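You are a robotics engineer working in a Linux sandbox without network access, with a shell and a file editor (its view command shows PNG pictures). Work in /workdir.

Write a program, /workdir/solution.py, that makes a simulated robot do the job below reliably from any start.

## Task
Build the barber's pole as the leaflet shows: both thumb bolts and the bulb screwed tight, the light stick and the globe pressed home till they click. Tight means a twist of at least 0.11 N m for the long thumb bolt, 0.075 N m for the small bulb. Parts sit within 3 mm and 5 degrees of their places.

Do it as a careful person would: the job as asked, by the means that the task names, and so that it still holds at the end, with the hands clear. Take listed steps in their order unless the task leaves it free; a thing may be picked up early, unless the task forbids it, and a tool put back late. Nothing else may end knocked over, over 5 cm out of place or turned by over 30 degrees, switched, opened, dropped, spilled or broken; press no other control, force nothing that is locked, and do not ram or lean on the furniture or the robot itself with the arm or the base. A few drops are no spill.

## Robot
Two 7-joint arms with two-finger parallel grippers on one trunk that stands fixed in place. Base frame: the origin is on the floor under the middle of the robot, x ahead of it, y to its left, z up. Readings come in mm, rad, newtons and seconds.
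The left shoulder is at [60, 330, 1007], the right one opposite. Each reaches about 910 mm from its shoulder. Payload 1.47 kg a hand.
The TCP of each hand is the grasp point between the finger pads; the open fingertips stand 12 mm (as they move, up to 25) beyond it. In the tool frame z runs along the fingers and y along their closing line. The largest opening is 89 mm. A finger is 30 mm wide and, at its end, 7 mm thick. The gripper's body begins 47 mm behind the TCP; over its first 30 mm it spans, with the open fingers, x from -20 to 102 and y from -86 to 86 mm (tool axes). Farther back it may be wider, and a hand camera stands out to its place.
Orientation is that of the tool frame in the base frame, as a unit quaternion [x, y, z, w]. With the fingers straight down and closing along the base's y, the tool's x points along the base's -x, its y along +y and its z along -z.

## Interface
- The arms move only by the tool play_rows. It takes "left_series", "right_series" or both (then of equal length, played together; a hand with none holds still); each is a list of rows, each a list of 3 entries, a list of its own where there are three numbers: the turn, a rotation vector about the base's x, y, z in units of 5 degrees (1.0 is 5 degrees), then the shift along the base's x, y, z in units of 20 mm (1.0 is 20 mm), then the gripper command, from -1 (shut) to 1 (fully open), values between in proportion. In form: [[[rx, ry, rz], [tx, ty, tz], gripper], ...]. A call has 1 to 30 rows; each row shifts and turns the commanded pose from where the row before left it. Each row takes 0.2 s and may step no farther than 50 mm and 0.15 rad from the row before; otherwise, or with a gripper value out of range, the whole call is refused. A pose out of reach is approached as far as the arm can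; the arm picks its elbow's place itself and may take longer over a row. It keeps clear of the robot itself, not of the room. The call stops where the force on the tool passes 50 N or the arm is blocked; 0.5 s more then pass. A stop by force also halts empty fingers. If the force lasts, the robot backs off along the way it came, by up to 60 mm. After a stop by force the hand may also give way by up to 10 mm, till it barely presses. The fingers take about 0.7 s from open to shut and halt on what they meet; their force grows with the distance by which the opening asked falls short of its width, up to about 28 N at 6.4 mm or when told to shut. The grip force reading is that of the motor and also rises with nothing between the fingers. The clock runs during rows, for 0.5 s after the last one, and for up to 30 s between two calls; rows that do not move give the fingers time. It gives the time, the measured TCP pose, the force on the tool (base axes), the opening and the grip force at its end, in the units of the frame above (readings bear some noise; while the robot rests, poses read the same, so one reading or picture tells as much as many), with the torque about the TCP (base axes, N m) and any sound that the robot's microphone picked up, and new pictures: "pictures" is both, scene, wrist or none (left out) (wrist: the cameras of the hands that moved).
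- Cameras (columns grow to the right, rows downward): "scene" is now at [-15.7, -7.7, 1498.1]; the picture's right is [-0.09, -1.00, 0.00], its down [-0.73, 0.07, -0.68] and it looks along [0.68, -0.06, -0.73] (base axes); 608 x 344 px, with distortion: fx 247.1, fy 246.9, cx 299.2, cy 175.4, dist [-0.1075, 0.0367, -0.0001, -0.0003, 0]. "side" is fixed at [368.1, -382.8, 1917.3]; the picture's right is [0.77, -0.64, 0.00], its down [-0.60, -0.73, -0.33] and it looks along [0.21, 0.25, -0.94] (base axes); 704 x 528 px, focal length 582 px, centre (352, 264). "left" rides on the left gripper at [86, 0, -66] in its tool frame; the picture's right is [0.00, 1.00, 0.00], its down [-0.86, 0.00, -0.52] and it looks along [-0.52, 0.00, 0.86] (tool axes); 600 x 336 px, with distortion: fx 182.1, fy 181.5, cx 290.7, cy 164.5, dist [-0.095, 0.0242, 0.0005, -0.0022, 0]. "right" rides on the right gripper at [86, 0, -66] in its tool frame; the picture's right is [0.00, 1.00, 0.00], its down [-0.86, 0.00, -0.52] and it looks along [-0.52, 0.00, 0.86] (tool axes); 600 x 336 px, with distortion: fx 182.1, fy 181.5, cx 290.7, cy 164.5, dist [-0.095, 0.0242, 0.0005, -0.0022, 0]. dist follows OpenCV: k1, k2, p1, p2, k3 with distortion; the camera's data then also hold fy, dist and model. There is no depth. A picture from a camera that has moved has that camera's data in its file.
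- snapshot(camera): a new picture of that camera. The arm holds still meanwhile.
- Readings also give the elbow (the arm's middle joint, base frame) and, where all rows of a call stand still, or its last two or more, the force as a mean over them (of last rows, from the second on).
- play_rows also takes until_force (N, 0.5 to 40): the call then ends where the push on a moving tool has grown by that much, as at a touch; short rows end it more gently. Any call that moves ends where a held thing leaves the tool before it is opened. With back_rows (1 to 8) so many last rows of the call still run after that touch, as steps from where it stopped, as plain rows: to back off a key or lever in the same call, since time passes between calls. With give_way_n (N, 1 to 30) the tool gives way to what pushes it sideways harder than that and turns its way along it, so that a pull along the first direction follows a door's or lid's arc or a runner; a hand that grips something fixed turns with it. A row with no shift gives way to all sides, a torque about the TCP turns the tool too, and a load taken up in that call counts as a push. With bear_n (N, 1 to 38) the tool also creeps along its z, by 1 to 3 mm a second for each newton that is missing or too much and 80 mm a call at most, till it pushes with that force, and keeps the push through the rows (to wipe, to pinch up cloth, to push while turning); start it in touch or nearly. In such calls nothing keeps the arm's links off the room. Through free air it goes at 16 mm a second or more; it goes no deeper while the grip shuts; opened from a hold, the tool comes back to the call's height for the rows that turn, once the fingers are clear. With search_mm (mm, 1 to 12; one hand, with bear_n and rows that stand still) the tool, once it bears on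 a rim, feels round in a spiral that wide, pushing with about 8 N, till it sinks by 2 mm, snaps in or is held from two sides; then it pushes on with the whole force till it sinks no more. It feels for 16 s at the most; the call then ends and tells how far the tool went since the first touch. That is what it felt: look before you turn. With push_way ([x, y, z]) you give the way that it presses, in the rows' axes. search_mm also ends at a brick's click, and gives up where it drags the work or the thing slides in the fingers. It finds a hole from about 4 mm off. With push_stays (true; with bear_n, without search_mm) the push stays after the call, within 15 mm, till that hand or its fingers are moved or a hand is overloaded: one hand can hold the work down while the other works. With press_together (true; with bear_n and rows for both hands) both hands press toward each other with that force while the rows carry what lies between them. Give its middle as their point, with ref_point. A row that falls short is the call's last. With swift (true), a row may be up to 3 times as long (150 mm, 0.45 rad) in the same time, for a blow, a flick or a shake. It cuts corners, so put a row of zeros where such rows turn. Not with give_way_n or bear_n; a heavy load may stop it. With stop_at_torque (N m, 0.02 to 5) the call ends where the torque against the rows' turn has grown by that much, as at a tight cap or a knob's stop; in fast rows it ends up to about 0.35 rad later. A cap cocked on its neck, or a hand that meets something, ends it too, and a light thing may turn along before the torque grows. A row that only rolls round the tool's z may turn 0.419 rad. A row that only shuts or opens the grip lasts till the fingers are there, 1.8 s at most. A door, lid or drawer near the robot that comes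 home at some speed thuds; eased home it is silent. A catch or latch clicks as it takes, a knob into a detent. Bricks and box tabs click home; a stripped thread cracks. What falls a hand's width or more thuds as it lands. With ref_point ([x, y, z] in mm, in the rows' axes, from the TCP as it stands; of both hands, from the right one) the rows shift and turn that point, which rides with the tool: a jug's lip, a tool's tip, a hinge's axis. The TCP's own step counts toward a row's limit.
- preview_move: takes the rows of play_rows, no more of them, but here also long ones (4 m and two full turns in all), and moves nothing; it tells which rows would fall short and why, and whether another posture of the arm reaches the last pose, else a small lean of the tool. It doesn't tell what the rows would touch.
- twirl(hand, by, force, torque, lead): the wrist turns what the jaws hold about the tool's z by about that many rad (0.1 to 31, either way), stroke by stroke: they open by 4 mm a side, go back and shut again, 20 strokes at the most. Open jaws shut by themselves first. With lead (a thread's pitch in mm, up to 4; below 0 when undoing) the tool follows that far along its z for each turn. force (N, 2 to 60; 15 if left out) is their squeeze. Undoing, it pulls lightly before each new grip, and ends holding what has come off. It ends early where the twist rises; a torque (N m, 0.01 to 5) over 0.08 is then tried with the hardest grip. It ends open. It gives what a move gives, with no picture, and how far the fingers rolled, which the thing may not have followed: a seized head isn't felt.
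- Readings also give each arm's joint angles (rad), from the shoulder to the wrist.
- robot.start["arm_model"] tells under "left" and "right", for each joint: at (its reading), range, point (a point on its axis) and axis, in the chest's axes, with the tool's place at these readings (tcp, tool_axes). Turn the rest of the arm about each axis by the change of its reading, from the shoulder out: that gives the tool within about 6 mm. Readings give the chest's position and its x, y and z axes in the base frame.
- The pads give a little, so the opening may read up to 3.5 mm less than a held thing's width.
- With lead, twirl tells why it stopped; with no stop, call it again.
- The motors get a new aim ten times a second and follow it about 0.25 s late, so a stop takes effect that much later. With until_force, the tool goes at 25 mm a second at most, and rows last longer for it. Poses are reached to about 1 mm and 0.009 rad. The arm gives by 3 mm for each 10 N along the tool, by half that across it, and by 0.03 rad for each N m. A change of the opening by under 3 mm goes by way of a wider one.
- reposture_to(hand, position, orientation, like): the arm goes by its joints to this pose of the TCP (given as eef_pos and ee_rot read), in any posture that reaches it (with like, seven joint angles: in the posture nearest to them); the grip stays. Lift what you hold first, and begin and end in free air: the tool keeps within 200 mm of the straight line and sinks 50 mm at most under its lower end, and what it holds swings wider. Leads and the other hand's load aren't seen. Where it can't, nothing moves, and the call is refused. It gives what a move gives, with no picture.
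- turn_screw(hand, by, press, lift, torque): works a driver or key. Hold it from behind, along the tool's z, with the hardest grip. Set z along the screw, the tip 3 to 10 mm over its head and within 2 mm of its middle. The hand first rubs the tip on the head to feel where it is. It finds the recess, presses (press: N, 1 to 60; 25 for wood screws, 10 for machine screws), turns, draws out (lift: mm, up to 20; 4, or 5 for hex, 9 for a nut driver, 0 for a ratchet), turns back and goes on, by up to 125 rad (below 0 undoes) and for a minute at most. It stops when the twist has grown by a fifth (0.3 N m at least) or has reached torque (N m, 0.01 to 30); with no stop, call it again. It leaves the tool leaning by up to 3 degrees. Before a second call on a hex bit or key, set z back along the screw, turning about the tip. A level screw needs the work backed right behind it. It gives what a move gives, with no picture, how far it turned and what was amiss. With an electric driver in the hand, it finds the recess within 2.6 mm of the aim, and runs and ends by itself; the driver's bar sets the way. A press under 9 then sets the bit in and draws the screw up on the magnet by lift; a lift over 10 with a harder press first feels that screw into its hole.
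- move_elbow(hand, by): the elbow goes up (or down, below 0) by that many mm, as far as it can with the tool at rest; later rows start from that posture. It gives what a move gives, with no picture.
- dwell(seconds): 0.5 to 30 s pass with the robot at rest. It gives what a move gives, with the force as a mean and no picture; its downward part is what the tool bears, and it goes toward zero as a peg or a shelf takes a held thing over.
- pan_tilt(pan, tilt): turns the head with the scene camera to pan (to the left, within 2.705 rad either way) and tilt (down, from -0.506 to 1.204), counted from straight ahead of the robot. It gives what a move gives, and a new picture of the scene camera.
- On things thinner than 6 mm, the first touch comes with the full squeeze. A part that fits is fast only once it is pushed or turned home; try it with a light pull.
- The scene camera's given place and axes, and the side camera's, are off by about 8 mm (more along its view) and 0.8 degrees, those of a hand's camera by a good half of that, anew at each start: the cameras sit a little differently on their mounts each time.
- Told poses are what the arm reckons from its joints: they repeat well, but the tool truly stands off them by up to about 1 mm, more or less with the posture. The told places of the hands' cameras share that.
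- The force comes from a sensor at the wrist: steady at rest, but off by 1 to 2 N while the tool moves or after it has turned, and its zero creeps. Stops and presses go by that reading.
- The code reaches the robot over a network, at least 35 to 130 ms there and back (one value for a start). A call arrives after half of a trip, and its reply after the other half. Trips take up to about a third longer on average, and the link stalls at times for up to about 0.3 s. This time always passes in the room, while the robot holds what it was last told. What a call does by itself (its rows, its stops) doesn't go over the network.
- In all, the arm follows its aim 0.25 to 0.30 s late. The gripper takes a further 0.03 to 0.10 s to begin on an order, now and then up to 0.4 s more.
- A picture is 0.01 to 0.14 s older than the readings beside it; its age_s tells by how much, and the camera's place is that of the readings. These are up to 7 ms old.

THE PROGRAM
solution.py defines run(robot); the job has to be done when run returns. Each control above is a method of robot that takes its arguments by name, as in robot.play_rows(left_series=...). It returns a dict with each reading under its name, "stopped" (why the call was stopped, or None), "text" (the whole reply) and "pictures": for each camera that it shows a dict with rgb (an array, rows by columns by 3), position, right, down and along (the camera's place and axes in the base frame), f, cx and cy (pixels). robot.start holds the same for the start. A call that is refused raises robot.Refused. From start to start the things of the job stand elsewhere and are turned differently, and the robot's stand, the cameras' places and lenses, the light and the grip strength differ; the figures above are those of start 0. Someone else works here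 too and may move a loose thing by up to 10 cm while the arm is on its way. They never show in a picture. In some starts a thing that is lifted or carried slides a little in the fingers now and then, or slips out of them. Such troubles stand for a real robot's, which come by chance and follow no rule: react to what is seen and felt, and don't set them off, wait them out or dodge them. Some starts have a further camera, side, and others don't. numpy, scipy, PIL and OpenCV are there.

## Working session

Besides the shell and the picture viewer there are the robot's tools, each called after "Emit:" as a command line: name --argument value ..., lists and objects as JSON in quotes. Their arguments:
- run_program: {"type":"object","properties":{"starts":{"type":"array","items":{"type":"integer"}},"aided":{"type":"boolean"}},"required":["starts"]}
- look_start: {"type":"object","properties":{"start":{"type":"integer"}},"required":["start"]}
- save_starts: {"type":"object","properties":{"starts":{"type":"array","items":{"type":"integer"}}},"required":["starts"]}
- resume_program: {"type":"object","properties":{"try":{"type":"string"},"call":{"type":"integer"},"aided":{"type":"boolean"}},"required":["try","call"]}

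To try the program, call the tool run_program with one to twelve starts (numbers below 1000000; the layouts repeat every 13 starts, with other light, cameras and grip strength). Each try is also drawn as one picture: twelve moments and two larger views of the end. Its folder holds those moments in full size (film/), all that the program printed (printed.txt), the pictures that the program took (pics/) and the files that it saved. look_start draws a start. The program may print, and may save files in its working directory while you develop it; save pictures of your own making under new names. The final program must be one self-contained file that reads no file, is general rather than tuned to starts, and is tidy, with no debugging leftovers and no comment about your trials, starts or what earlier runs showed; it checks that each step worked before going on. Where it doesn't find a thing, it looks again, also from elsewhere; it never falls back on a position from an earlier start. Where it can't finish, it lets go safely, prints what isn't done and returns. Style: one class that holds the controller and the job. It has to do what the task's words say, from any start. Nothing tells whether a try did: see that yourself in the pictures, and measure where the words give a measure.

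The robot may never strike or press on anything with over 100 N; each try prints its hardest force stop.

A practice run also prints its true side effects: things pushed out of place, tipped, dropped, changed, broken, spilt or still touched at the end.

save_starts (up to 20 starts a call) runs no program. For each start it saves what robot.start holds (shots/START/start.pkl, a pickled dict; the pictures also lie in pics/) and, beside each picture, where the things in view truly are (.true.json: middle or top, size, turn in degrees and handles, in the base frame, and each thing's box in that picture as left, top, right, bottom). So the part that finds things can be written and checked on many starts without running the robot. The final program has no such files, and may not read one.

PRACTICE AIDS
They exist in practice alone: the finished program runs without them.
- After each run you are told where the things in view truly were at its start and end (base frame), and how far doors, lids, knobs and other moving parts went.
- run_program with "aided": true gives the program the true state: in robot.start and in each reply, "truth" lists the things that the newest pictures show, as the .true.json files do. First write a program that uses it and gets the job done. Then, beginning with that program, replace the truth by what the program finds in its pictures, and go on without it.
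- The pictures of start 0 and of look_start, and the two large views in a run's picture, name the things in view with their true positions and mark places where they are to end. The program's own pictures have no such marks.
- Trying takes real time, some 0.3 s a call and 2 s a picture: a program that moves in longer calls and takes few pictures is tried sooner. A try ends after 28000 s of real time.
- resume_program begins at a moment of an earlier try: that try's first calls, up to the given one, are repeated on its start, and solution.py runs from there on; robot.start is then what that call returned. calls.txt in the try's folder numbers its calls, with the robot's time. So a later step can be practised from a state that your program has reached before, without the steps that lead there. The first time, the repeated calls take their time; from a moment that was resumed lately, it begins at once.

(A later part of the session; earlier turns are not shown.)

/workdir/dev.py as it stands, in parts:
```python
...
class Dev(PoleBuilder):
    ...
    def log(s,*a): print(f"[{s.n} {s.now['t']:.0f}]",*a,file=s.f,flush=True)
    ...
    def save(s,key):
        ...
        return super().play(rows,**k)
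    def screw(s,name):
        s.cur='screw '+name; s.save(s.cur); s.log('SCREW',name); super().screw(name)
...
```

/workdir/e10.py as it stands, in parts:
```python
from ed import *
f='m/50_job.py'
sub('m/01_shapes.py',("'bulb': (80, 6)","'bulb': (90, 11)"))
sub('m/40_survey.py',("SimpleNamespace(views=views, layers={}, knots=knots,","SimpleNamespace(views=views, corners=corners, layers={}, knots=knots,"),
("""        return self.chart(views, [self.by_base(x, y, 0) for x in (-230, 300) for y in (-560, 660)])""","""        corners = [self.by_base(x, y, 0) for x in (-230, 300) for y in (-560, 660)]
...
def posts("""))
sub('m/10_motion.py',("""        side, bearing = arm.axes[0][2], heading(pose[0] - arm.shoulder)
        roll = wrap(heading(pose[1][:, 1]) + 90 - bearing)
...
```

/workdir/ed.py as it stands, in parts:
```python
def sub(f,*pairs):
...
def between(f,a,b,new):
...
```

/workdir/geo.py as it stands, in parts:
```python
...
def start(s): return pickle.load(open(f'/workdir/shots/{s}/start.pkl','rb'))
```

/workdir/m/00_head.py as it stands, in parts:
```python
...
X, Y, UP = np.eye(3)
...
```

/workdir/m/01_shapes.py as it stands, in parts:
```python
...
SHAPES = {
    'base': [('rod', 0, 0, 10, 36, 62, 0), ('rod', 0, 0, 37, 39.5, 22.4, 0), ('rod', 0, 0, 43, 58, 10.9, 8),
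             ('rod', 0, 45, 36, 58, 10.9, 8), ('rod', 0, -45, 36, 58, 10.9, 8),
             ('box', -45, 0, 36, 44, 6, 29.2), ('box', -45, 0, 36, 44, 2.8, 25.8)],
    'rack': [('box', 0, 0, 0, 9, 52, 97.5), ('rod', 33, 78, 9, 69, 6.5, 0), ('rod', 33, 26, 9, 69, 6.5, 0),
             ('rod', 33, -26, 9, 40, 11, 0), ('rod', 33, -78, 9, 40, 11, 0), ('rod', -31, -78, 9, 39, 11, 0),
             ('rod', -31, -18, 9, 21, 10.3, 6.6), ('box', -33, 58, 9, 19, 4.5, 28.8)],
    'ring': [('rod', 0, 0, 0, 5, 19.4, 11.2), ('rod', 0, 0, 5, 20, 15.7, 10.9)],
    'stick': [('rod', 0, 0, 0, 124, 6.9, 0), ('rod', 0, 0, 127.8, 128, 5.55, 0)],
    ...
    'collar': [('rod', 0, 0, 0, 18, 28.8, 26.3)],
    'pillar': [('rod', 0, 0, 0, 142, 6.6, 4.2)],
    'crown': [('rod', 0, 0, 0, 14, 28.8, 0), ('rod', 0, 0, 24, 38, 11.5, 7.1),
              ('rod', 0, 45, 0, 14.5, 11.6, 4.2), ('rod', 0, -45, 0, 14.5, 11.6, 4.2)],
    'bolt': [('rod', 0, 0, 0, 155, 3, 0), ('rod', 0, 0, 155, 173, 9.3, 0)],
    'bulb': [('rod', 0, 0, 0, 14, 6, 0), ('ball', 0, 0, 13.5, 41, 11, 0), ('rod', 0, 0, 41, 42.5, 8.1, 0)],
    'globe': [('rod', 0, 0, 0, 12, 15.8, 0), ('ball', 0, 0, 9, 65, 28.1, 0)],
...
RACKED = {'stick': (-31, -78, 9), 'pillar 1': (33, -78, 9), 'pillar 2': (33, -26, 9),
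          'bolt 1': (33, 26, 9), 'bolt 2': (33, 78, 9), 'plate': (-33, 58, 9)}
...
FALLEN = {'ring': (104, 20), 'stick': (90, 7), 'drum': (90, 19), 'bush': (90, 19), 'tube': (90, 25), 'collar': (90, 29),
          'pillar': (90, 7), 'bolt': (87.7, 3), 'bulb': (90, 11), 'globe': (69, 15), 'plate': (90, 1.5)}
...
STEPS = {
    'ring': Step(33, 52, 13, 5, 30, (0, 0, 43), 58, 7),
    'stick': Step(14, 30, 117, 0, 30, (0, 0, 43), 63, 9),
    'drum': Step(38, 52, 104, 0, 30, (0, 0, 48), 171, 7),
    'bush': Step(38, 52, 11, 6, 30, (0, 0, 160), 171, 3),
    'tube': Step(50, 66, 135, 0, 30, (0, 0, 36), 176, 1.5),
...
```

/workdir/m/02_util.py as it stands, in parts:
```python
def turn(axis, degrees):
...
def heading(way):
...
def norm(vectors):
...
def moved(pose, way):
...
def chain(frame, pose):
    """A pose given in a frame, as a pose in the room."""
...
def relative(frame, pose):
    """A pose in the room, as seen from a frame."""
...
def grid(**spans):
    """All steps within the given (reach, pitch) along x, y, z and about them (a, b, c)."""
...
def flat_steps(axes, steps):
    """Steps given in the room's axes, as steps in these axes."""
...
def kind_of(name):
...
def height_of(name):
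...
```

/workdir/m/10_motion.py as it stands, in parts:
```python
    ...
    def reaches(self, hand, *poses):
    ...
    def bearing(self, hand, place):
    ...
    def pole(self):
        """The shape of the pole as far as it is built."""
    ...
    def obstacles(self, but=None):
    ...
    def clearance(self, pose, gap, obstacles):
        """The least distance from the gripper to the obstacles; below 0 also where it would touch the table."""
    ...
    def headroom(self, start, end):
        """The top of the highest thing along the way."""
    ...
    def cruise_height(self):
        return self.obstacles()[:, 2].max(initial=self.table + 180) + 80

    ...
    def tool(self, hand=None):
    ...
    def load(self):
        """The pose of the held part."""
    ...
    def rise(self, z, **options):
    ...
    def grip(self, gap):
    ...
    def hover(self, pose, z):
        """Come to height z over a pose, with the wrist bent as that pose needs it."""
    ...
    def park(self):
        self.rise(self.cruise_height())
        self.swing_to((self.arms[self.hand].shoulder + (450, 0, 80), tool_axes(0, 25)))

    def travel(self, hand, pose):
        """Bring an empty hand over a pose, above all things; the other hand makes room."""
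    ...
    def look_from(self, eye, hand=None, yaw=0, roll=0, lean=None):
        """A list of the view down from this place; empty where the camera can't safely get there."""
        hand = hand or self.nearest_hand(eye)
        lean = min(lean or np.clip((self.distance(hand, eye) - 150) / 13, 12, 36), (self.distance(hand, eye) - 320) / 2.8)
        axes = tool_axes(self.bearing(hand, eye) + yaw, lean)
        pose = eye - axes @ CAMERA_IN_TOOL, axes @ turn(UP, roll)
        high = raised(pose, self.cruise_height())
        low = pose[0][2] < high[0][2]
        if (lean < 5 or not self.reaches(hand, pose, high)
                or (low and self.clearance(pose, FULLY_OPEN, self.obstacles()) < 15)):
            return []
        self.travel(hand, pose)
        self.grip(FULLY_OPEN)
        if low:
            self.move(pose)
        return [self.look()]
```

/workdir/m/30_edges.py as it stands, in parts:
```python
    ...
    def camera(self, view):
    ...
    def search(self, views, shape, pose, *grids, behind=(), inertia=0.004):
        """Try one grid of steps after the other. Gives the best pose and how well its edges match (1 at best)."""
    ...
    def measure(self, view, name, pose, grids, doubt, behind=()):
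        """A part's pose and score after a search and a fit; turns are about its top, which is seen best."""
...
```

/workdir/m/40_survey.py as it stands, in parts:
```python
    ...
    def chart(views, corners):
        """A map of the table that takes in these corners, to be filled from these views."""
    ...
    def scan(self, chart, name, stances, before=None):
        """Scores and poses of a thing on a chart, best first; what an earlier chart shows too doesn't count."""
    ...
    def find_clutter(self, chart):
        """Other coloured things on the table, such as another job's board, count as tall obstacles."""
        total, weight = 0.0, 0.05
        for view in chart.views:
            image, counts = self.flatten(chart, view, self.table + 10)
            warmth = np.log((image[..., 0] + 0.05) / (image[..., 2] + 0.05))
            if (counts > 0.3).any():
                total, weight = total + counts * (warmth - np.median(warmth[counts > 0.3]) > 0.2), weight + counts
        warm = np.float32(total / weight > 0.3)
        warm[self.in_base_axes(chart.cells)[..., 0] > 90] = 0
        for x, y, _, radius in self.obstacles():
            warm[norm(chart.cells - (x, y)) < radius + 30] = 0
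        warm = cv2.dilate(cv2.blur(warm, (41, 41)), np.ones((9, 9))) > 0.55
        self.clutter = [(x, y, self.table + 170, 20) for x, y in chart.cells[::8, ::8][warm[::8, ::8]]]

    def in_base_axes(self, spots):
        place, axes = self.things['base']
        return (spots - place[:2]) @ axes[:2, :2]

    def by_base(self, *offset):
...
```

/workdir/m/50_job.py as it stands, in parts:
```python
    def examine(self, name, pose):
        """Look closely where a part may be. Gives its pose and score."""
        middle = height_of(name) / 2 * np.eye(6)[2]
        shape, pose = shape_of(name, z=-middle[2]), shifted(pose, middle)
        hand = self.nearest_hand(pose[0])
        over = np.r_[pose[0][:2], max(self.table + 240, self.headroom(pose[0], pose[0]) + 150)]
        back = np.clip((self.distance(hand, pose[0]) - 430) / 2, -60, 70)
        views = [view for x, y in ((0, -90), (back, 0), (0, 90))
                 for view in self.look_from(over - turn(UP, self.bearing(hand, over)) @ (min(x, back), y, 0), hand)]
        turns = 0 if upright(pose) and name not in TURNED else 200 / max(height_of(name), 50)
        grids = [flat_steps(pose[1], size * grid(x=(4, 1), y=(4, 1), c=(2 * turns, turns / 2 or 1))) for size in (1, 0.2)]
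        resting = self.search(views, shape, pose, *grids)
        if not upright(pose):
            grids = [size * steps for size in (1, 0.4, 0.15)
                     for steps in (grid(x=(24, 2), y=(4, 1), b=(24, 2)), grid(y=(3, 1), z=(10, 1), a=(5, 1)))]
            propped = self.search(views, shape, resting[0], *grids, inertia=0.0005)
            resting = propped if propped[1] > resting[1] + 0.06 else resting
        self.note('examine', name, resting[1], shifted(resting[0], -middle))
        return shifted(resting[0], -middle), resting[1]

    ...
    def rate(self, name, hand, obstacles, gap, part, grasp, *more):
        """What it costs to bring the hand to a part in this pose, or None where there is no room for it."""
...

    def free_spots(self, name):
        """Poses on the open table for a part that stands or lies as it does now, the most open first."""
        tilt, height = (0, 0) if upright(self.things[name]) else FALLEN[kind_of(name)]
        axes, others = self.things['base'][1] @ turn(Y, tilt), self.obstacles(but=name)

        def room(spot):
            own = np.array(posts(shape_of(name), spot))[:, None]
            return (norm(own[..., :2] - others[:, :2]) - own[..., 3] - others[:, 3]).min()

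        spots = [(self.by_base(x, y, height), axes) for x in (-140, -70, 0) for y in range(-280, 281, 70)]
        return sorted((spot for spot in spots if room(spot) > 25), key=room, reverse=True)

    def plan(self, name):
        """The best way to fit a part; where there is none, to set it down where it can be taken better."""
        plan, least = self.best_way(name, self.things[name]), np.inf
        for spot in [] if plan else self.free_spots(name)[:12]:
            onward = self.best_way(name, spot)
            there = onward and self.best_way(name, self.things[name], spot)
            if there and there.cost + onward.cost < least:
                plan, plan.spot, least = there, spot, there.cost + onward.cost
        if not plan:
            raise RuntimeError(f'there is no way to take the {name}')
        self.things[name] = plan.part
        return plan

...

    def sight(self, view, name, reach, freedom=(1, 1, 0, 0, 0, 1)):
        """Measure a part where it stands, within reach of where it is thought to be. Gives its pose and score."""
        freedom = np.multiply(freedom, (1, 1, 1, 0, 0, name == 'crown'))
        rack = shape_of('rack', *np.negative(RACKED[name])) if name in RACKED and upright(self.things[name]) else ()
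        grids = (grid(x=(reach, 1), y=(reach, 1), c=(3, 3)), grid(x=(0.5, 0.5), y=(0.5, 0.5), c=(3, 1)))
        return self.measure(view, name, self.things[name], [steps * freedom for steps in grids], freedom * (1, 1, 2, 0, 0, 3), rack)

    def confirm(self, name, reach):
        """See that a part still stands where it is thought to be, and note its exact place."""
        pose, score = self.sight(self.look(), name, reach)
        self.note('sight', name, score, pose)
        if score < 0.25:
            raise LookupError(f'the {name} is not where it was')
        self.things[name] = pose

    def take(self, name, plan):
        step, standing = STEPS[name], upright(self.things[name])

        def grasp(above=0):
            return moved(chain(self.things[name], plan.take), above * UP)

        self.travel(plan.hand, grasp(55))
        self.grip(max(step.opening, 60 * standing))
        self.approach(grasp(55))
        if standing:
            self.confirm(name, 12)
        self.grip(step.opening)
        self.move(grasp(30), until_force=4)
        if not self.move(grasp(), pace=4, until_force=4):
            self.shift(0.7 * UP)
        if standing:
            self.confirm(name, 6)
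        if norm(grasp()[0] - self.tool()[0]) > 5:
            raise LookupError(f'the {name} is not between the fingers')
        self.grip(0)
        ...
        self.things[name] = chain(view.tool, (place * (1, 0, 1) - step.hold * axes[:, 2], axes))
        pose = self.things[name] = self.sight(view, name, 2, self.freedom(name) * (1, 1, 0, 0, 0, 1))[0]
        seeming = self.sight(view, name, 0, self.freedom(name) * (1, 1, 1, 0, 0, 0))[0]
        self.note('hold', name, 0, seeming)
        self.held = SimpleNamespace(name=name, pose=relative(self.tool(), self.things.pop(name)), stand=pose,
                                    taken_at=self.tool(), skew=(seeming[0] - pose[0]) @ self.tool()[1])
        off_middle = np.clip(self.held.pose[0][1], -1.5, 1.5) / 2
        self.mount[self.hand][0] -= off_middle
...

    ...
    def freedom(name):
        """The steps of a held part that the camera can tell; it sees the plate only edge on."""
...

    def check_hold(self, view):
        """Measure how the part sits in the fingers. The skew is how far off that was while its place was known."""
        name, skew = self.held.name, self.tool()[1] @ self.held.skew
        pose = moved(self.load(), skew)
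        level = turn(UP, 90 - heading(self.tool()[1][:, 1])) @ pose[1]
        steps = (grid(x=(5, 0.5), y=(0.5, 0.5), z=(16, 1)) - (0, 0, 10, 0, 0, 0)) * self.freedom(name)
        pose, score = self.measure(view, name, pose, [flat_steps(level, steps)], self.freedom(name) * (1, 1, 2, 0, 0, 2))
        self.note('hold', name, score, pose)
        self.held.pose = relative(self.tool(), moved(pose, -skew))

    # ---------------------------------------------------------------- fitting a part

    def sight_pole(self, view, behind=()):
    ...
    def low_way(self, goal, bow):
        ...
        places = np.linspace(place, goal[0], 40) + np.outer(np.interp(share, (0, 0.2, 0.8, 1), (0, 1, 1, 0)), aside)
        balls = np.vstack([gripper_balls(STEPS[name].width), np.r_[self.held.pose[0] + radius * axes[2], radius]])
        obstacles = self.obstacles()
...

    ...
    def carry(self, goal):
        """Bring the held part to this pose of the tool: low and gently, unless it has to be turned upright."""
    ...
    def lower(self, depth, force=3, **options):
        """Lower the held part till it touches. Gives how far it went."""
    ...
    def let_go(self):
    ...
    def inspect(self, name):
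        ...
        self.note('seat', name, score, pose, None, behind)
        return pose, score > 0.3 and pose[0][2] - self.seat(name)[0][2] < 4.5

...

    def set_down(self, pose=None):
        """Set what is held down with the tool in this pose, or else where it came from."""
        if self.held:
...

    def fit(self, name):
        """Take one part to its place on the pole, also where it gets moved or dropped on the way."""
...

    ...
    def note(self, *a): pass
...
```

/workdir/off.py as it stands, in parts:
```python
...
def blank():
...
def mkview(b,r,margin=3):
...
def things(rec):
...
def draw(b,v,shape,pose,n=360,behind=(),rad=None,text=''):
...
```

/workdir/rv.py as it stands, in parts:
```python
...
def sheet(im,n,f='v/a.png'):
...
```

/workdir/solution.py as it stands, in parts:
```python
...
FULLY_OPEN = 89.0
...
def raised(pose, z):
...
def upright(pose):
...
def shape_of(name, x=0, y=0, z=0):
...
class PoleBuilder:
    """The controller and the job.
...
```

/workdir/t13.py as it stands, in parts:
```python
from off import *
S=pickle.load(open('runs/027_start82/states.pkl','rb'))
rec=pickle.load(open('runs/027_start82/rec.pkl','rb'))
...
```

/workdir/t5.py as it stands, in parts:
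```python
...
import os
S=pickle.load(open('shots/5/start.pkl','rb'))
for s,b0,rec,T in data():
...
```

View /workdir/v/a.png

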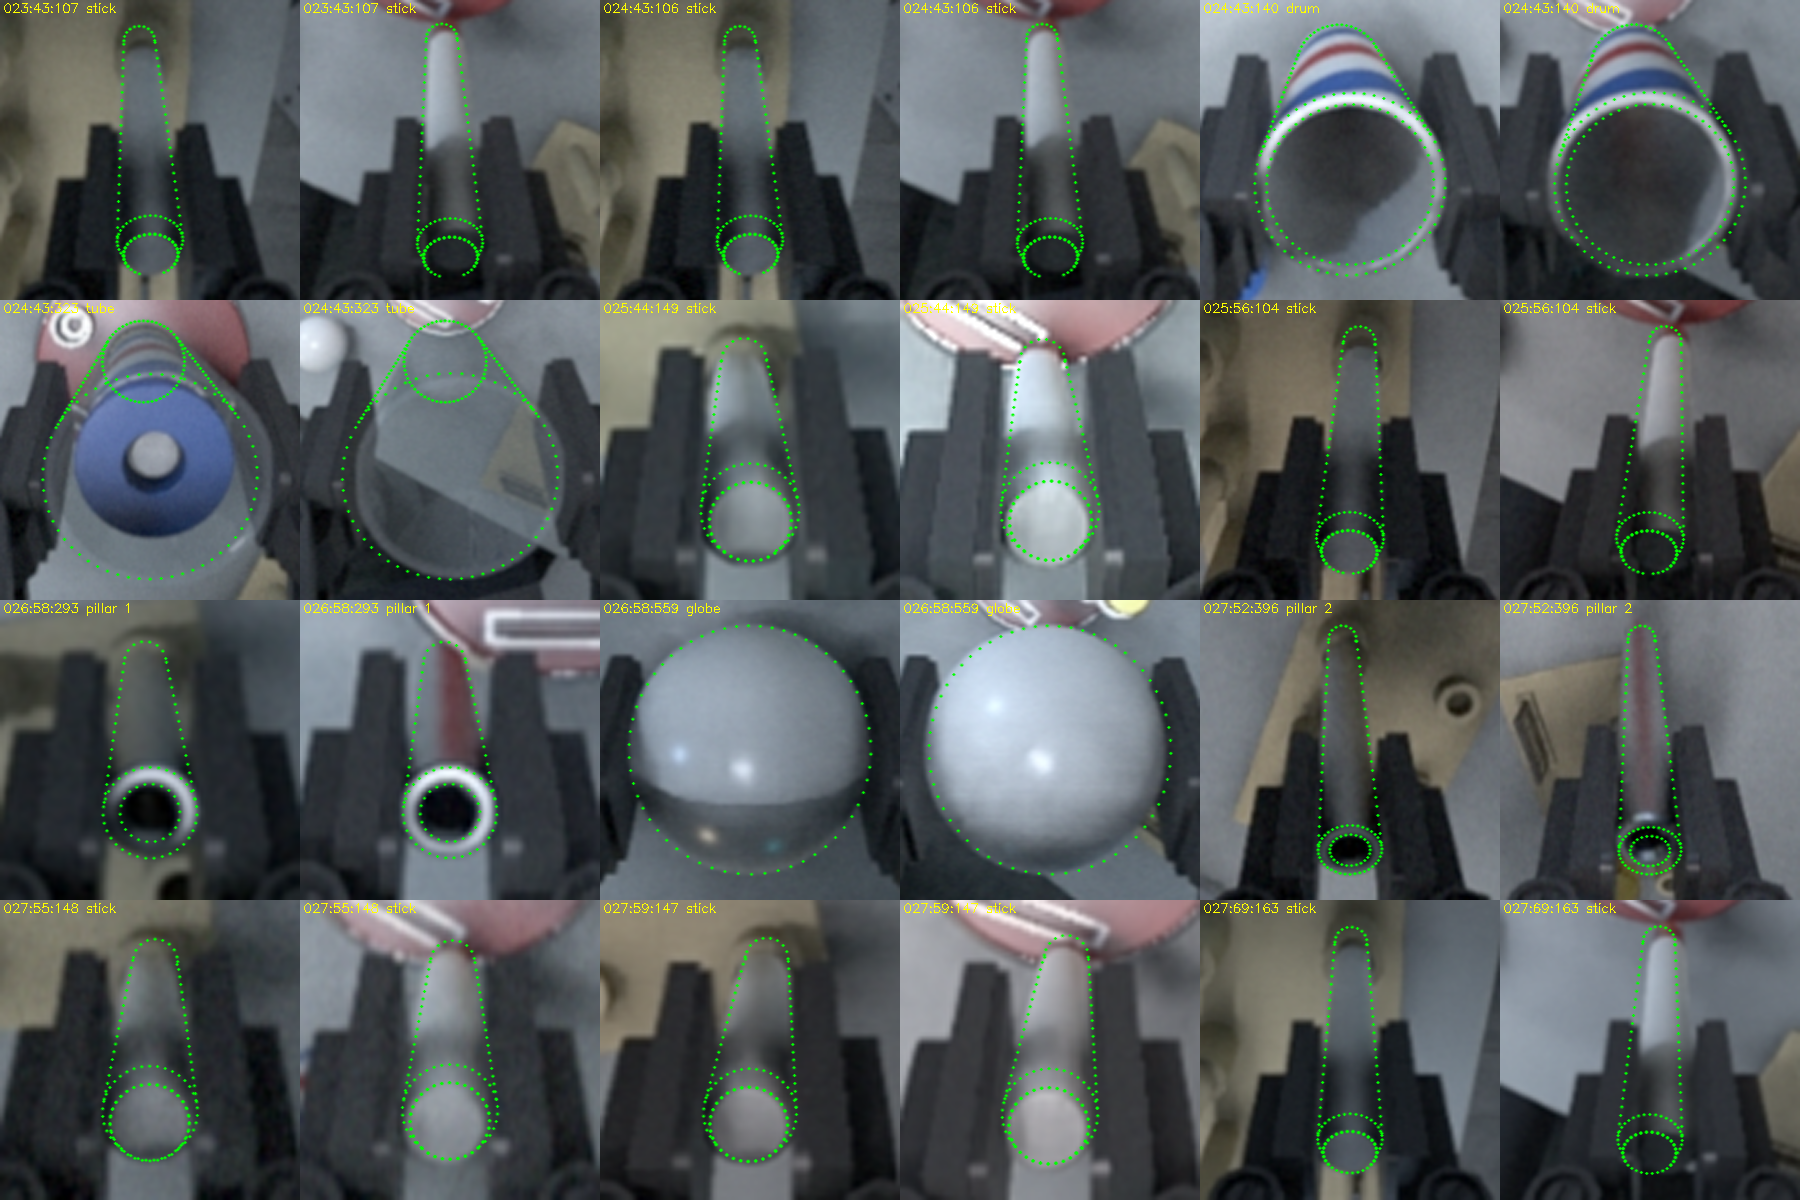

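```bash
cd /workdir && cat > t16.py <<'E'
from off import *
import collections
from multiprocessing import Pool
D=[e for e in pickle.load(open('hold.pkl','rb')) if not e['id'].startswith('024:43:3')]
def new(b,v,name,pose):
    level = turn(UP, 90 - heading(v.tool[1][:, 1])) @ pose[1]; F=b.freedom(name)
    still,s0=b.measure(v,name,pose,[flat_steps(level,grid(x=(1,.5),y=(1,.5))*F)],F*(1,1,0,0,0,2))
    slid,s1=b.measure(v,name,still,[flat_steps(level,(grid(x=(4,.5),z=(16,1))-(0,0,11,0,0,0))*F)],F*(1,1,2,0,0,2))
    return still,s0,slid,s1
def job(e):
    b=blank(); r=e['r']; b.mount[r['hand']]=r['mount']; v=mkview(b,r); L=turn(UP,heading(r['pose'][1][:,2]))
    p0=chain(e['r0']['pose'],e['rel']); v0=mkview(b,e['r0']); z=740+9*(e['name'] in RACKED)
    if abs(p0[0][2]-z)>8: return []
    eye=b.camera(v0)[0]; top=p0[0]+height_of(e['name'])*UP; p0=moved(p0,(top-eye)*(z-p0[0][2])/(top-eye)[2]); p0=b.measure(v0,e['name'],p0,[grid()],b.freedom(e['name'])*(1,1,0,0,0,0))[0]
    pose=chain(r['pose'],relative(e['r0']['pose'],p0)); R=[]
    for s in (0,6,12,22):
        a,s0,c,s1=new(b,v,e['name'],moved(pose,s*UP)); R.append((e['id'],kind_of(e['name']),s,s0,s1,(a[0]-pose[0]-e['slide'])@L,(c[0]-pose[0]-e['slide'])@L,norm(e['slide'])))
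    return R
cv2.setNumThreads(1)
R=sum(Pool(2).map(job,D),[]); pickle.dump(R,open('t16.pkl','wb'))
E
cat > t16b.py <<'E'
import pickle,numpy as np
R=pickle.load(open('t16.pkl','rb'))
for th in (0,.05,.08,.12,.16):
  print('th',th)
  for s in (0,6,12,22):
    o=''
    for k in dict.fromkeys(r[1] for r in R):
        E=np.array([r[6] if r[4]>r[3]+th else r[5] for r in R if r[1]==k and r[2]==s]); o+=f" {k[:4]} {((abs(E[:,0])>2.8)|(abs(E[:,2])>5)).sum()}"+(f'/{len(E)}' if th==0==s else '')
    print('  ',s,o)
for k in dict.fromkeys(r[1] for r in R): print(k,np.median([r[6] for r in R if r[1]==k and r[2]==12],axis=0).round(1),end='; ')
for r in R:
    if r[2]==0 and (r[4]>r[3]+.08 or r[7]>3): print(r[0],f'{r[3]:.2f} {r[4]:.2f}',r[5].round(1),r[6].round(1))
E
export OMP_NUM_THREADS=1; time python t16.py; python t16b.py
```

```text
th 0
   0  ring 0/38 stic 2/36 drum 0/32 bush 0/32 tube 0/32 coll 1/31 pill 1/51 crow 0/24 bolt 11/45 bulb 0/20 glob 0/19 plat 0/13
   6  ring 0 stic 7 drum 2 bush 0 tube 0 coll 11 pill 1 crow 0 bolt 13 bulb 0 glob 11 plat 13
   12  ring 1 stic 9 drum 0 bush 0 tube 0 coll 2 pill 2 crow 0 bolt 15 bulb 0 glob 12 plat 13
   22  ring 2 stic 10 drum 1 bush 2 tube 0 coll 6 pill 1 crow 0 bolt 11 bulb 1 glob 8 plat 13
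th 0.05
   0  ring 0 stic 2 drum 0 bush 0 tube 0 coll 1 pill 1 crow 0 bolt 9 bulb 0 glob 0 plat 0
   6  ring 1 stic 8 drum 3 bush 0 tube 0 coll 11 pill 1 crow 0 bolt 13 bulb 2 glob 11 plat 13
   12  ring 1 stic 9 drum 0 bush 0 tube 0 coll 2 pill 3 crow 0 bolt 15 bulb 0 glob 12 plat 13
   22  ring 2 stic 10 drum 1 bush 2 tube 0 coll 6 pill 1 crow 0 bolt 11 bulb 1 glob 8 plat 13
th 0.08
   0  ring 1 stic 2 drum 0 bush 0 tube 0 coll 1 pill 1 crow 0 bolt 2 bulb 0 glob 0 plat 0
   6  ring 3 stic 9 drum 4 bush 0 tube 0 coll 16 pill 5 crow 4 bolt 14 bulb 4 glob 11 plat 13
   12  ring 2 stic 9 drum 0 bush 0 tube 0 coll 2 pill 3 crow 0 bolt 15 bulb 0 glob 12 plat 13
   22  ring 2 stic 11 drum 1 bush 2 tube 0 coll 6 pill 1 crow 0 bolt 11 bulb 1 glob 8 plat 13
th 0.12
   0  ring 1 stic 2 drum 0 bush 0 tube 0 coll 1 pill 0 crow 0 bolt 0 bulb 0 glob 0 plat 0
   6  ring 11 stic 11 drum 6 bush 4 tube 0 coll 21 pill 8 crow 7 bolt 16 bulb 11 glob 11 plat 13
   12  ring 5 stic 9 drum 0 bush 0 tube 0 coll 2 pill 5 crow 1 bolt 15 bulb 0 glob 12 plat 13
   22  ring 2 stic 11 drum 1 bush 2 tube 0 coll 6 pill 3 crow 0 bolt 11 bulb 1 glob 8 plat 13
th 0.16
   0  ring 1 stic 1 drum 0 bush 0 tube 0 coll 1 pill 0 crow 0 bolt 0 bulb 0 glob 0 plat 0
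   6  ring 26 stic 14 drum 18 bush 8 tube 5 coll 28 pill 16 crow 15 bolt 21 bulb 16 glob 11 plat 13
   12  ring 16 stic 10 drum 0 bush 0 tube 1 coll 2 pill 8 crow 4 bolt 15 bulb 1 glob 12 plat 13
   22  ring 2 stic 12 drum 1 bush 2 tube 0 coll 6 pill 7 crow 1 bolt 12 bulb 1 glob 8 plat 13
ring [-0.1 -0.1 -0.5]; stick [ 0.5 -0.1  1.2]; drum [-0.1 -0.1  0.1]; bush [-0.   0.1 -0.2]; tube [-0.  -0.2  0.5]; collar [0.2 0.1 0.3]; pillar [-0.6 -0.2 -1.7]; crown [-0.2 -0.   0.1]; bolt [-1.4 -0.1 -4.1]; bulb [-0.6  0.2 -2. ]; globe [-0.2  0.2 -7. ]; plate [-1.7  0.1 12.3]; 021:27:302 collar 0.71 0.82 [-0.5  0.5  0.2] [-0.8  0.6  2.1]
021:28:380 crown 0.37 0.53 [-0.2  0.8 -0. ] [-0.2  0.9 -0.6]
021:28:613 plate 0.29 0.57 [-0.7  0.8  0.5] [2.6 0.8 0.5]
021:32:299 collar 0.66 0.76 [-0.2 -0.5  0.2] [-0.5 -0.5  1.8]
023:42:582 globe 0.70 0.78 [ 0.7  0.5 -0.4] [ 0.4  0.3 -1.9]
023:43:107 stick 0.19 0.33 [-0.9 -0.5  0.1] [-2.9 -0.5  5.3]
023:43:197 tube 0.30 0.36 [1.7 0.1 4.5] [-0.3  1.  -2.6]
025:45:609 globe 0.62 0.71 [ 1.3 -1.2  0.1] [ 0.8 -0.8 -1.4]
025:46:413 bolt 2 0.56 0.64 [ 0.5 -0.6 -0.3] [-1.6 -0.4 -5.3]
025:47:262 collar 0.74 0.84 [-0.1  0.5  0.5] [-0.2  0.6  2.1]
025:48:387 bolt 1 0.49 0.59 [-0.5 -0.3 -0.3] [-1.6 -0.2 -5.2]
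025:56:104 stick 0.17 0.29 [ 0.3 -2.2 -0. ] [ 0.7 -2.2  0.4]
025:56:233 collar 0.69 0.78 [ 0.6  0.5 -0.8] [ 0.6  0.6 -0.4]
025:56:344 bolt 1 0.16 0.36 [ 1.1  0.4 10.7] [-2.3 -0.2 -3.4]
026:69:261 collar 0.63 0.79 [ 2.9 -0.5  3.3] [ 3.1 -0.2  0.7]
026:69:290 pillar 1 0.55 0.64 [-0.9  3.1 -0.6] [-0.8  3.1 -0.6]
027:52:396 pillar 2 0.31 0.40 [ 2.6 -0.7  0.5] [ 2.8 -0.6  0.7]
027:52:421 crown 0.37 0.50 [-0.5  0.3  1.2] [-0.8  0.2  0.1]
027:52:613 globe 0.54 0.71 [ 1.4 -0.2 -0.2] [ 1.   0.2 -1.4]
027:54:559 globe 0.64 0.74 [-0.1 -0.7 -0.5] [-0.5 -1.  -1.8]
027:59:537 globe 0.55 0.67 [-0.   0.5 -0.7] [-0.7  0.8 -2.1]
027:69:130 ring 0.50 0.57 [ 0.7 -1.9  2.8] [ 0.7 -1.8 -2.4]
027:69:299 collar 0.66 0.79 [0.9 2.  1. ] [ 1.2  2.3 -1.3]
027:82:166 stick 0.17 0.24 [11.2 -1.6 22. ] [ 8.9 -1.3 17.5]
real	1m30.298s
user	2m49.930s
sys	0m5.939s
```

```bash
cd /workdir && python st.py '02[5-7]'; cat > t18.py <<'E'
import glob,re,numpy as np,collections
D=collections.defaultdict(list)
for f in sorted(glob.glob('runs/02[3-7]*/log.txt')):
    prev=None
    for l in open(f):
        if 'PLAN' in l: prev=None
        m=re.search(r'sight (\w+)( \d)? +\S+ \[([^\]]*)\]',l)
        if m:
            p=np.array(m[3].split(),float)
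            if prev is not None: D[m[1]].append(round(float(abs(p-prev).max()),1))
            prev=p
for k,v in D.items(): print(k,sorted(v)[-5:],end='; ')
E
python t18.py; cat ed.py
```

```text
base scan 0.05,0.05..0.46..0.56 pole 0.13,0.3..0.5..0.7 head 0.57,0.58..0.63..0.74
rack scan 0.19,0.35..0.44..0.5
collar scan 0.54,0.54..0.63..0.67 sight 0.71,0.74..0.82..0.87 dz -2.4,-2.3..-0.5..2.2 seat 0.55,0.56..0.61..0.64
drum scan 0.45,0.46..0.52..0.57 sight 0.55,0.57..0.64..0.78 dz -2.4,-1.1..-0.1..1.2 seat 0.57,0.58..0.63..0.68
ring scan 0.57,0.58..0.62..0.69 sight 0.04,0.05..0.68..0.76 dz -1.9,-1.6..-0.3..0.7 seat 0.71,0.72..0.74..0.76
bush scan 0.49,0.54..0.65..0.71 sight 0.1,0.64..0.75..0.79 dz -1.9,-1.7..-0.5..0.1 seat 0.68,0.68..0.73..0.75
crown scan 0.41,0.43..0.45..0.51 sight 0.43,0.43..0.5..0.58 dz -2.4,-1.7..-0.5..0.7 seat 0.32,0.33..0.4..0.53
globe scan 0.51,0.52..0.64..0.72 sight 0.47,0.56..0.74..0.85 dz -1.1,-1..-0.5..0.2 seat 0.51,0.51..0.57..0.73
tube scan 0.46,0.5..0.57..0.71 sight 0.35,0.35..0.51..0.6 dz -3.2,-3.2..-1.1..2.9 seat 0.37,0.39..0.43..0.49
bulb scan 0.26,0.31..0.46..0.58 sight 0.16,0.53..0.64..0.76 dz -3.9,-2.8..-2.1..-1.4 seat -0,0.43..0.51..0.64
stick sight 0.48,0.48..0.62..0.73 dz -1.2,-1.1..-0.4..1.1 seat 0.54,0.56..0.59..0.67 scan 0.07,0.15..0.15..0.28
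pillar sight 0.44,0.44..0.59..0.75 dz -3.1,-2.4..-0.6..0.9 seat 0.45,0.47..0.57..0.67 scan 0.3,0.31..0.31..0.31
bolt sight 0.43,0.45..0.58..0.66 dz -3.5,-2..-0.6..0.5 seat 0.41,0.43..0.56..0.77 scan 0.24,0.24..0.27..0.3
plate sight 0.28,0.29..0.61..0.74 dz -3,-2.6..1..4.1 seat 0.28,0.31..0.59..0.63
ring [1.1, 1.3, 5.0, 5.7, 6.3]; stick [1.5, 1.6, 1.6, 2.3, 2.3]; drum [0.6, 0.7, 0.7, 0.8, 1.0]; bush [0.7, 1.1, 1.1, 1.2, 5.2]; tube [2.3, 2.4, 2.5, 2.6, 2.7]; collar [0.4, 0.5, 0.6, 0.9, 1.1]; pillar [0.6, 0.7, 0.7, 0.8, 1.6]; crown [0.5, 0.5, 0.5, 0.6, 1.0]; bolt [0.6, 0.6, 0.7, 0.8, 1.1]; bulb [0.7, 0.7, 0.9, 0.9, 8.6]; globe [0.5, 0.7, 0.9, 0.9, 0.9]; plate [2.7, 3.0, 4.7, 5.2, 5.3]; def sub(f,*pairs):
    s=open(f).read()
    for a,b in pairs:
        assert a in s,a
        s=s.replace(a,b)
    open(f,'w').write(s)
def between(f,a,b,new):
    s=open(f).read(); i=s.index(a); j=s.index(b,i+1) if b else len(s)
    open(f,'w').write(s[:i]+new+s[j:])
```

```bash
cd /workdir && cat > e.py <<'E'
from ed import *
sub('m/01_shapes.py',
("    'ring': [('rod', 0, 0, 0, 5,","    'leaflet': [('box', 158, 0, -1, 0, 150, 210), ('rod', 52, -160.5, 0, 0.1, 33.5, 13)],\n    'ring': [('rod', 0, 0, 0, 5,"),
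("142, 6.6, 4.2","142, 6.5, 4.15"),("173, 9.3, 0","173, 9, 0"),("13.5, 41, 11, 0), ('rod', 0, 0, 41, 42.5, 8.1","13.5, 41, 10.8, 0), ('rod', 0, 0, 41, 42.5, 8"))
sub('m/10_motion.py',
("return self.obstacles()[:, 2].max(initial=self.table + 180) + 80","return self.table + max(182, *(solid[4] for solid in self.pole())) + 80"),
("""        self.rise(self.cruise_height())
        self.hover(pose, self.cruise_height())""","""        high = max(self.cruise_height(), self.headroom(self.tool()[0], pose[0]) + 40)
        self.rise(high)
        self.hover(pose, high)"""),
("""        high = raised(pose, self.cruise_height())
        low = pose[0][2] < high[0][2]
        if (lean < 5 or not self.reaches(hand, pose, high)
                or (low and self.clearance(pose, FULLY_OPEN, self.obstacles()) < 15)):
            return []
        self.travel(hand, pose)
        self.grip(FULLY_OPEN)
        if low:
""","""        if (lean < 5 or self.clearance(pose, FULLY_OPEN, self.obstacles()) < 15
                or not self.reaches(hand, pose, raised(pose, self.cruise_height()))):
            return []
        self.travel(hand, pose)
        self.grip(FULLY_OPEN)
        if norm(self.tool()[0] - pose[0]) > 5:
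"""))
sub('m/40_survey.py',
('''"""Other coloured things on the table, such as another job's board, count as tall obstacles."""''','''"""Map the leaflet, and other coloured things on the table, such as another job's board, as obstacles."""'''),
("""[warm[::8, ::8]]]
""","""[warm[::8, ::8]]]
        stances = [(0.0, self.things['base'][1] @ turn(UP, yaw) @ turn(Y, -60)) for yaw in range(-36, 37, 4)]
        place, axes = self.scan(chart, 'leaflet', stances)[0][1]
        self.clutter += [(*(place + axes @ (x, y, -10)), 22) for x in range(80, 340, 48) for y in range(-195, 200, 39)]
"""))
f='m/50_job.py'
sub(f,("""        views = [view for x, y in ((0, -90), (back, 0), (0, 90))
                 for view in self.look_from(over - turn(UP, self.bearing(hand, over)) @ (min(x, back), y, 0), hand)]
""","""        views = [view for x, y in ((back / 2, -100), (back + 70, 0), (back / 2, 100), (back - 40, 0))
                 for view in self.look_from(over - turn(UP, self.bearing(hand, over)) @ (x, y, 0), hand, y / 3)]
"""))
between(f,"    def sight(self, view","    def confirm",'''    def sight(self, view, name, reach, limit=1):
        """Measure a part where it rests, within reach of where it is thought to be. Gives its pose and score."""
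        standing = upright(self.things[name])
        freedom = np.multiply((1, 1, 0, 0, 0, name == 'crown') if standing else (0, 1, 1, 0.5, 0, 0), limit)
        rack = shape_of('rack', *np.negative(RACKED[name])) if name in RACKED and standing else ()
        grids = [np.unique(grid(x=shift, y=shift, z=shift, a=swing, c=swing) * freedom, axis=0)
                 for shift, swing in (((reach, 1), (3, 3)), ((0.5, 0.5), (3, 1)))]
        return self.measure(view, name, self.things[name], grids, freedom * (1, 1, 1, 2, 0, 3), rack)

''')
sub(f,("""        if standing:
            self.confirm(name, 12)
""","""        self.confirm(name, 12 if standing else 5)
"""),("""        if standing:
            self.confirm(name, 6)
""","""        self.confirm(name, 3)
"""),
("if score < 0.25:\n            raise LookupError(f'the {name} is not where","if score < (0.25 if upright(pose) else 0.15):\n            raise LookupError(f'the {name} is not where"),
("""        pose = self.things[name] = self.sight(view, name, 2, self.freedom(name) * (1, 1, 0, 0, 0, 1))[0]
        seeming = self.sight(view, name, 0, self.freedom(name) * (1, 1, 1, 0, 0, 0))[0]
        self.note('hold', name, 0, seeming)
        self.held = SimpleNamespace(name=name, pose=relative(self.tool(), self.things.pop(name)), stand=pose,
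                                    taken_at=self.tool(), skew=(seeming[0] - pose[0]) @ self.tool()[1])
""","""        pose = self.sight(view, name, 2, self.freedom(name))[0]
        self.note('hold', name, 0, pose)
        self.held = SimpleNamespace(name=name, pose=relative(view.tool, pose), stand=self.things.pop(name))
"""),
("np.r_[self.held.pose[0] + radius * axes[2], radius]","np.r_[self.held.pose[0] + (radius - 14) * axes[2], radius]"),
("score > 0.3 and pose[0][2]","score > (0.27 if name in ('crown', 'tube') else 0.36) and pose[0][2]"))
between(f,"    def check_hold","    # ---------------------------------------------------------------- fitting",'''    def check_hold(self, view):
        """Measure how the part sits in the fingers; it counts as slid only where that fits clearly better."""
        name, freedom = self.held.name, self.freedom(self.held.name)
        level = turn(UP, 90 - heading(self.tool()[1][:, 1])) @ self.load()[1]
        near, far = (flat_steps(level, steps * freedom) for steps in (
            grid(x=(1, 0.5), y=(1, 0.5)), grid(x=(4, 0.5), z=(16, 1)) - (0, 0, 11, 0, 0, 0)))
        still, score = self.measure(view, name, self.load(), [near], freedom * (1, 1, 0, 0, 0, 2))
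        slid, better = self.measure(view, name, still, [far], freedom * (1, 1, 2, 0, 0, 2))
        self.held.pose = relative(self.tool(), slid if better > score + 0.07 else still)
        self.note('hold', name, score, self.load())

''')
between(f,"    def free_spots","        def room(spot)",'''    def free_spots(self, name, pose):
        """Poses on the open table for a part that stands or lies as in this pose, the most open first."""
        tilt, height = (0, 0) if pose[1][2, 2] > 0.7 else FALLEN[kind_of(name)]
        axes, others = self.things['base'][1] @ turn(Y, tilt), self.obstacles(but=name)

''')
sub(f,("self.free_spots(name)[:12]","self.free_spots(name, self.things[name])[:12]"))
between(f,"    def set_down","    def fit(",'''    def way_out(self):
        """A pose of the tool that sets the held part on the open table, or else where it came from."""
        name, (place, axes) = self.held.name, self.load()
        grasp = relative(self.load(), self.tool())
        for spot, _ in self.free_spots(name, self.load()) if upright(self.load()) else []:
            pose = spot, turn(UP, self.bearing(self.hand, spot) - self.bearing(self.hand, place)) @ axes
            end = self.rate(name, self.hand, self.obstacles(), STEPS[name].opening, pose, grasp)
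            if end and end.cost < 8 and end.reached():
                return chain(pose, grasp)
        return chain(self.held.stand, grasp)

    def set_down(self, pose=None):
        """Set down what is held, with the tool in this pose if one is given."""
        if self.held:
            with suppress(LookupError):
                self.carry(moved(pose or self.way_out(), 70 * UP))
                self.lower(72)
                self.things[self.held.name] = self.load()
                self.let_go()

''')
sub('dev.py',
("    def screw(s,name):","""    broken=False
    def fit(s,name):
        if not DROPS: return super().fit(name)
        s.tries=0
        try: super().fit(name); s.log('RESULT ok',name,s.tries)
        except (RuntimeError,StopIteration) as e:
            s.log('RESULT',name,repr(e),s.tries); s.broken=True
            if s.held: s.let_go()
            s.things.pop(name,None); s.first_chart=s.survey()
    def take(s,name,plan):
        s.tries=getattr(s,'tries',0)+1
        if DROPS and s.tries>3: raise RuntimeError('too many')
        super().take(name,plan)
    def feel_in(s,name,over):
        if s.broken: s.set_down(); raise StopIteration
        return super().feel_in(name,over)
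    def examine(s,name,pose):
        k=len(s.rec); r=super().examine(name,pose)
        if len(s.rec)>k: s.rec[-1]['exam']=(name,pose,len(s.rec)-k,s.table,dict(s.things),dict(s.fitted))
        return r
    def survey(s,*a):
        k=len(s.rec); r=super().survey(*a); s.save('x'); s.rec[-1]['survey']=(s.cur,len(s.rec)-k,s.states['x'][1],r.corners); return r
    def screw(s,name):
        if DROPS: s.tightened.append(name); return"""))
E
python e.py && cat m/*.py dev.py > solution.py && cat > t19.py <<'E'
from off import *
S=pickle.load(open('shots/5/start.pkl','rb')); im=[]
for d,rec in list(load('027'))+list(load('025_start4[5-9]'))+list(load('026_start5[018]')):
    st=pickle.load(open(d+'/states.pkl','rb')); b=PoleBuilder(SimpleNamespace(start=S)); b.__dict__.update(pickle.loads(st['drum'][1] if 'drum' in st else st['stick'][1]))
    b.things={k:b.things[k] for k in('base','rack')}; b.fitted={}; b.clutter=[]
    V=[mkview(b,r) for r in rec if r['label'].endswith(' ')]; V=[v for v in V if abs(v.told[0][2]-1100)<8][-8:]
    ch=b.chart(V,[b.by_base(x, y, 0) for x in (-230, 300) for y in (-560, 660)]); t=time.time()
    stances = [(0.0, b.things['base'][1] @ turn(UP, yaw) @ turn(Y, -60)) for yaw in range(-36, 37, 4)]
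    R=b.scan(ch,'leaflet',stances); tx=f"{d[-2:]} {len(V)} {R[0][0]:.2f} {R[1][0]:.2f} {time.time()-t:.0f}s"
    v=min(V,key=lambda v:norm(v.told[0]-b.by_base(0,150,360))); im.append(draw(b,v,SHAPES['leaflet'],R[0][1],300,text=tx)[40:260]); cv2.putText(im[-1],tx,(3,12),0,.42,(0,255,255))
sheet(im,6)
E
python t19.py
```

```text
(no output)
```

View /workdir/v/a.png

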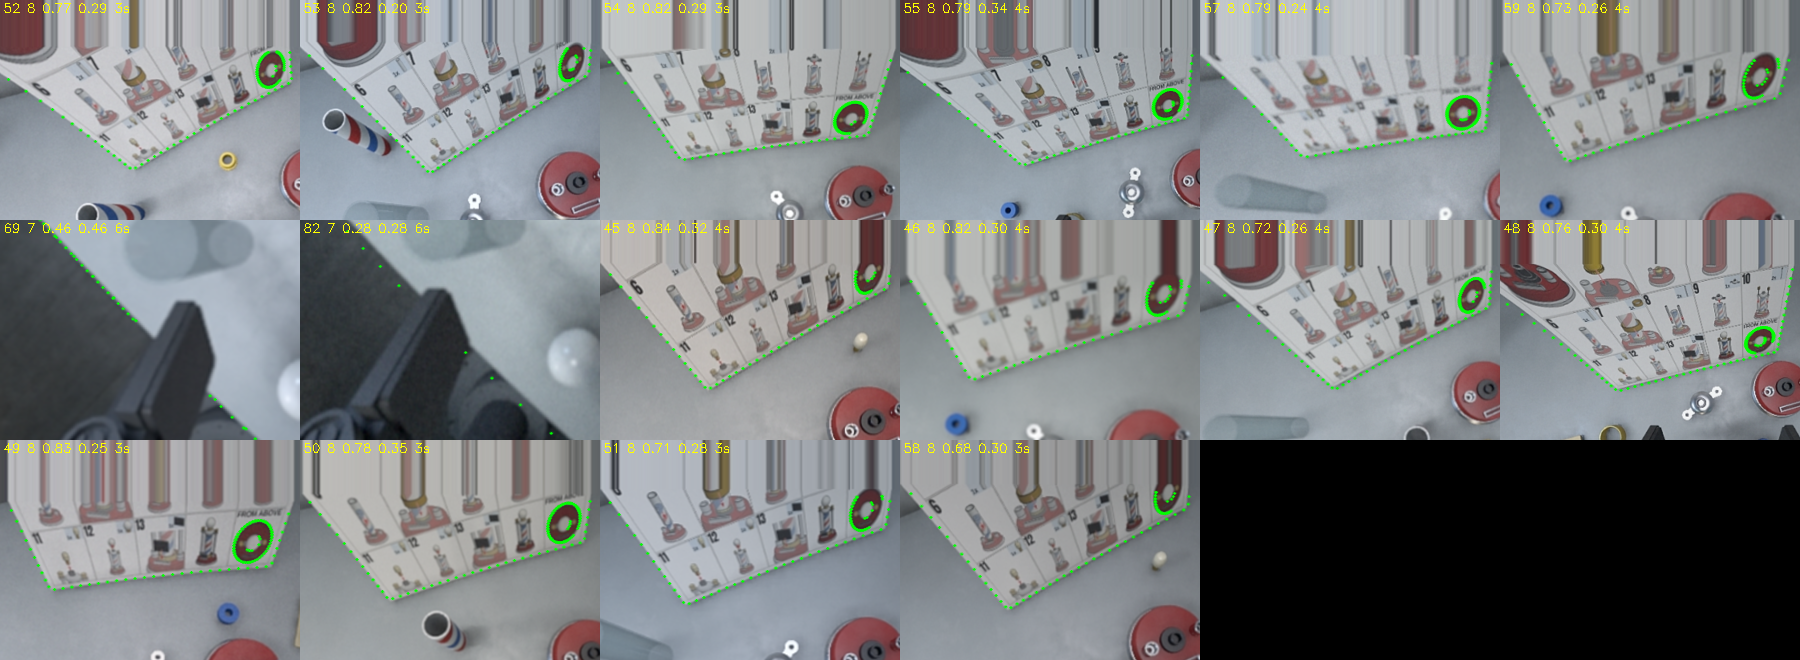

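View /workdir/runs/027_start69/film.png

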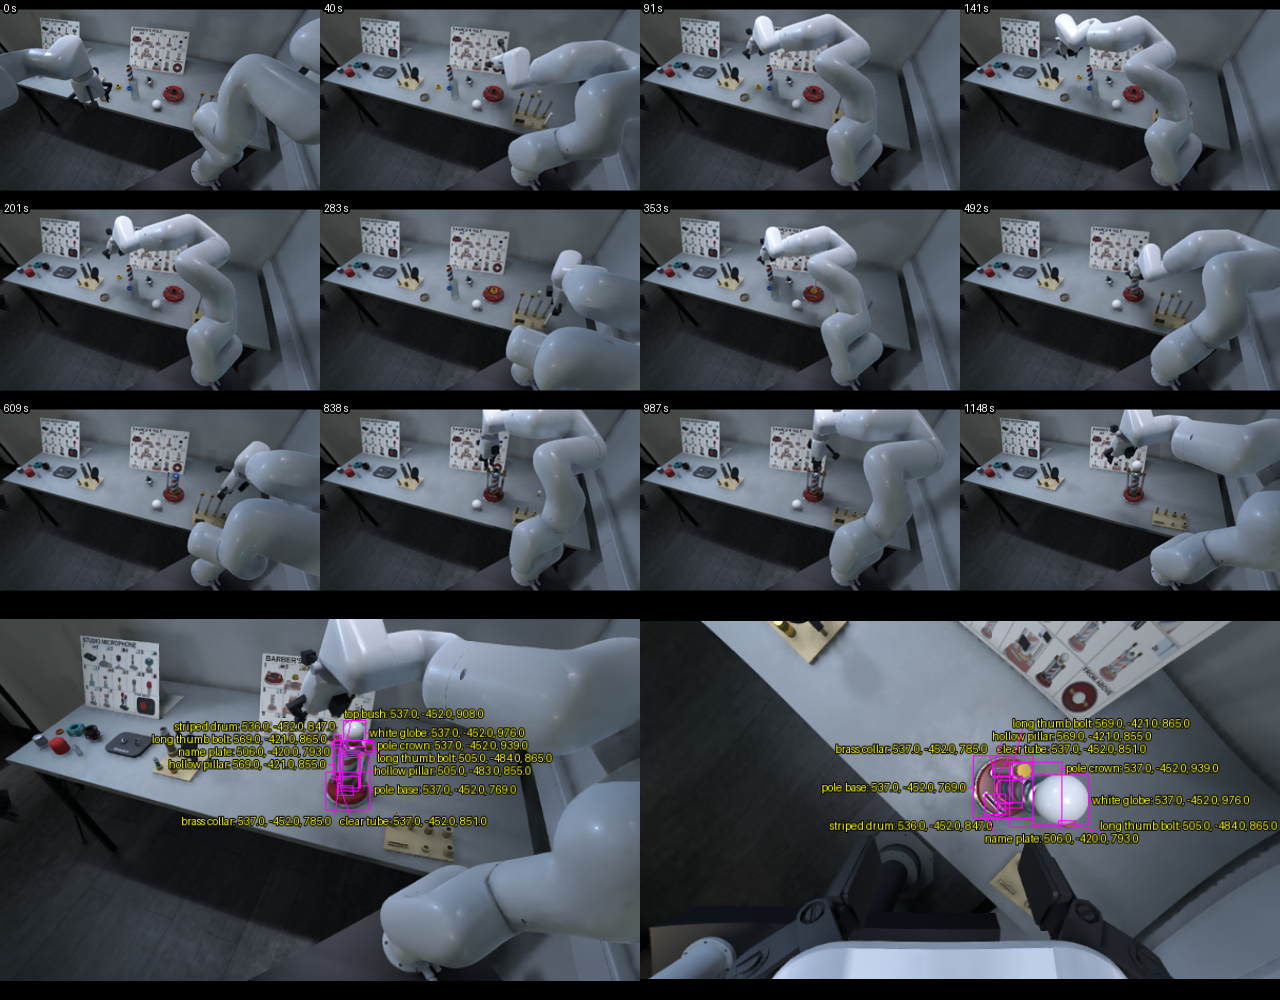

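```bash
cd /workdir && sed -e "s/^for d,rec in .*/for d,rec in load('027_start[68]'):/" -e "s/^    v=min.*/    print([(round(s,2),relative(b.things['base'],p)[0].round()[:2].tolist()) for s,p in R]); im+=[cv2.resize(v.rgb[:,:,::-1],(450,252)) for v in V]/; s/sheet(im,6)/sheet(im[:7],4)/" t19.py > t19b.py; python t19b.py
```

```text
[(np.float64(0.46), [-220.0, 19.0]), (np.float64(0.46), [-219.0, -7.0]), (np.float64(0.41), [-219.0, -34.0]), (np.float64(0.41), [-220.0, -86.0]), (np.float64(0.39), [-220.0, -62.0]), (np.float64(0.38), [-219.0, 287.0]), (np.float64(0.38), [-221.0, -120.0]), (np.float64(0.27), [-220.0, -208.0])]
[(np.float64(0.28), [-215.0, 8.0]), (np.float64(0.28), [-215.0, -88.0]), (np.float64(0.27), [-215.0, -22.0]), (np.float64(0.25), [-216.0, -50.0]), (np.float64(0.2), [-218.0, 289.0]), (np.float64(0.2), [-214.0, -189.0]), (np.float64(0.18), [-214.0, -214.0]), (np.float64(0.17), [-214.0, -126.0])][ WARN:0@12.709] global loadsave.cpp:1063 imwrite_ Unsupported depth image for selected encoder is fallbacked to CV_8U.
```

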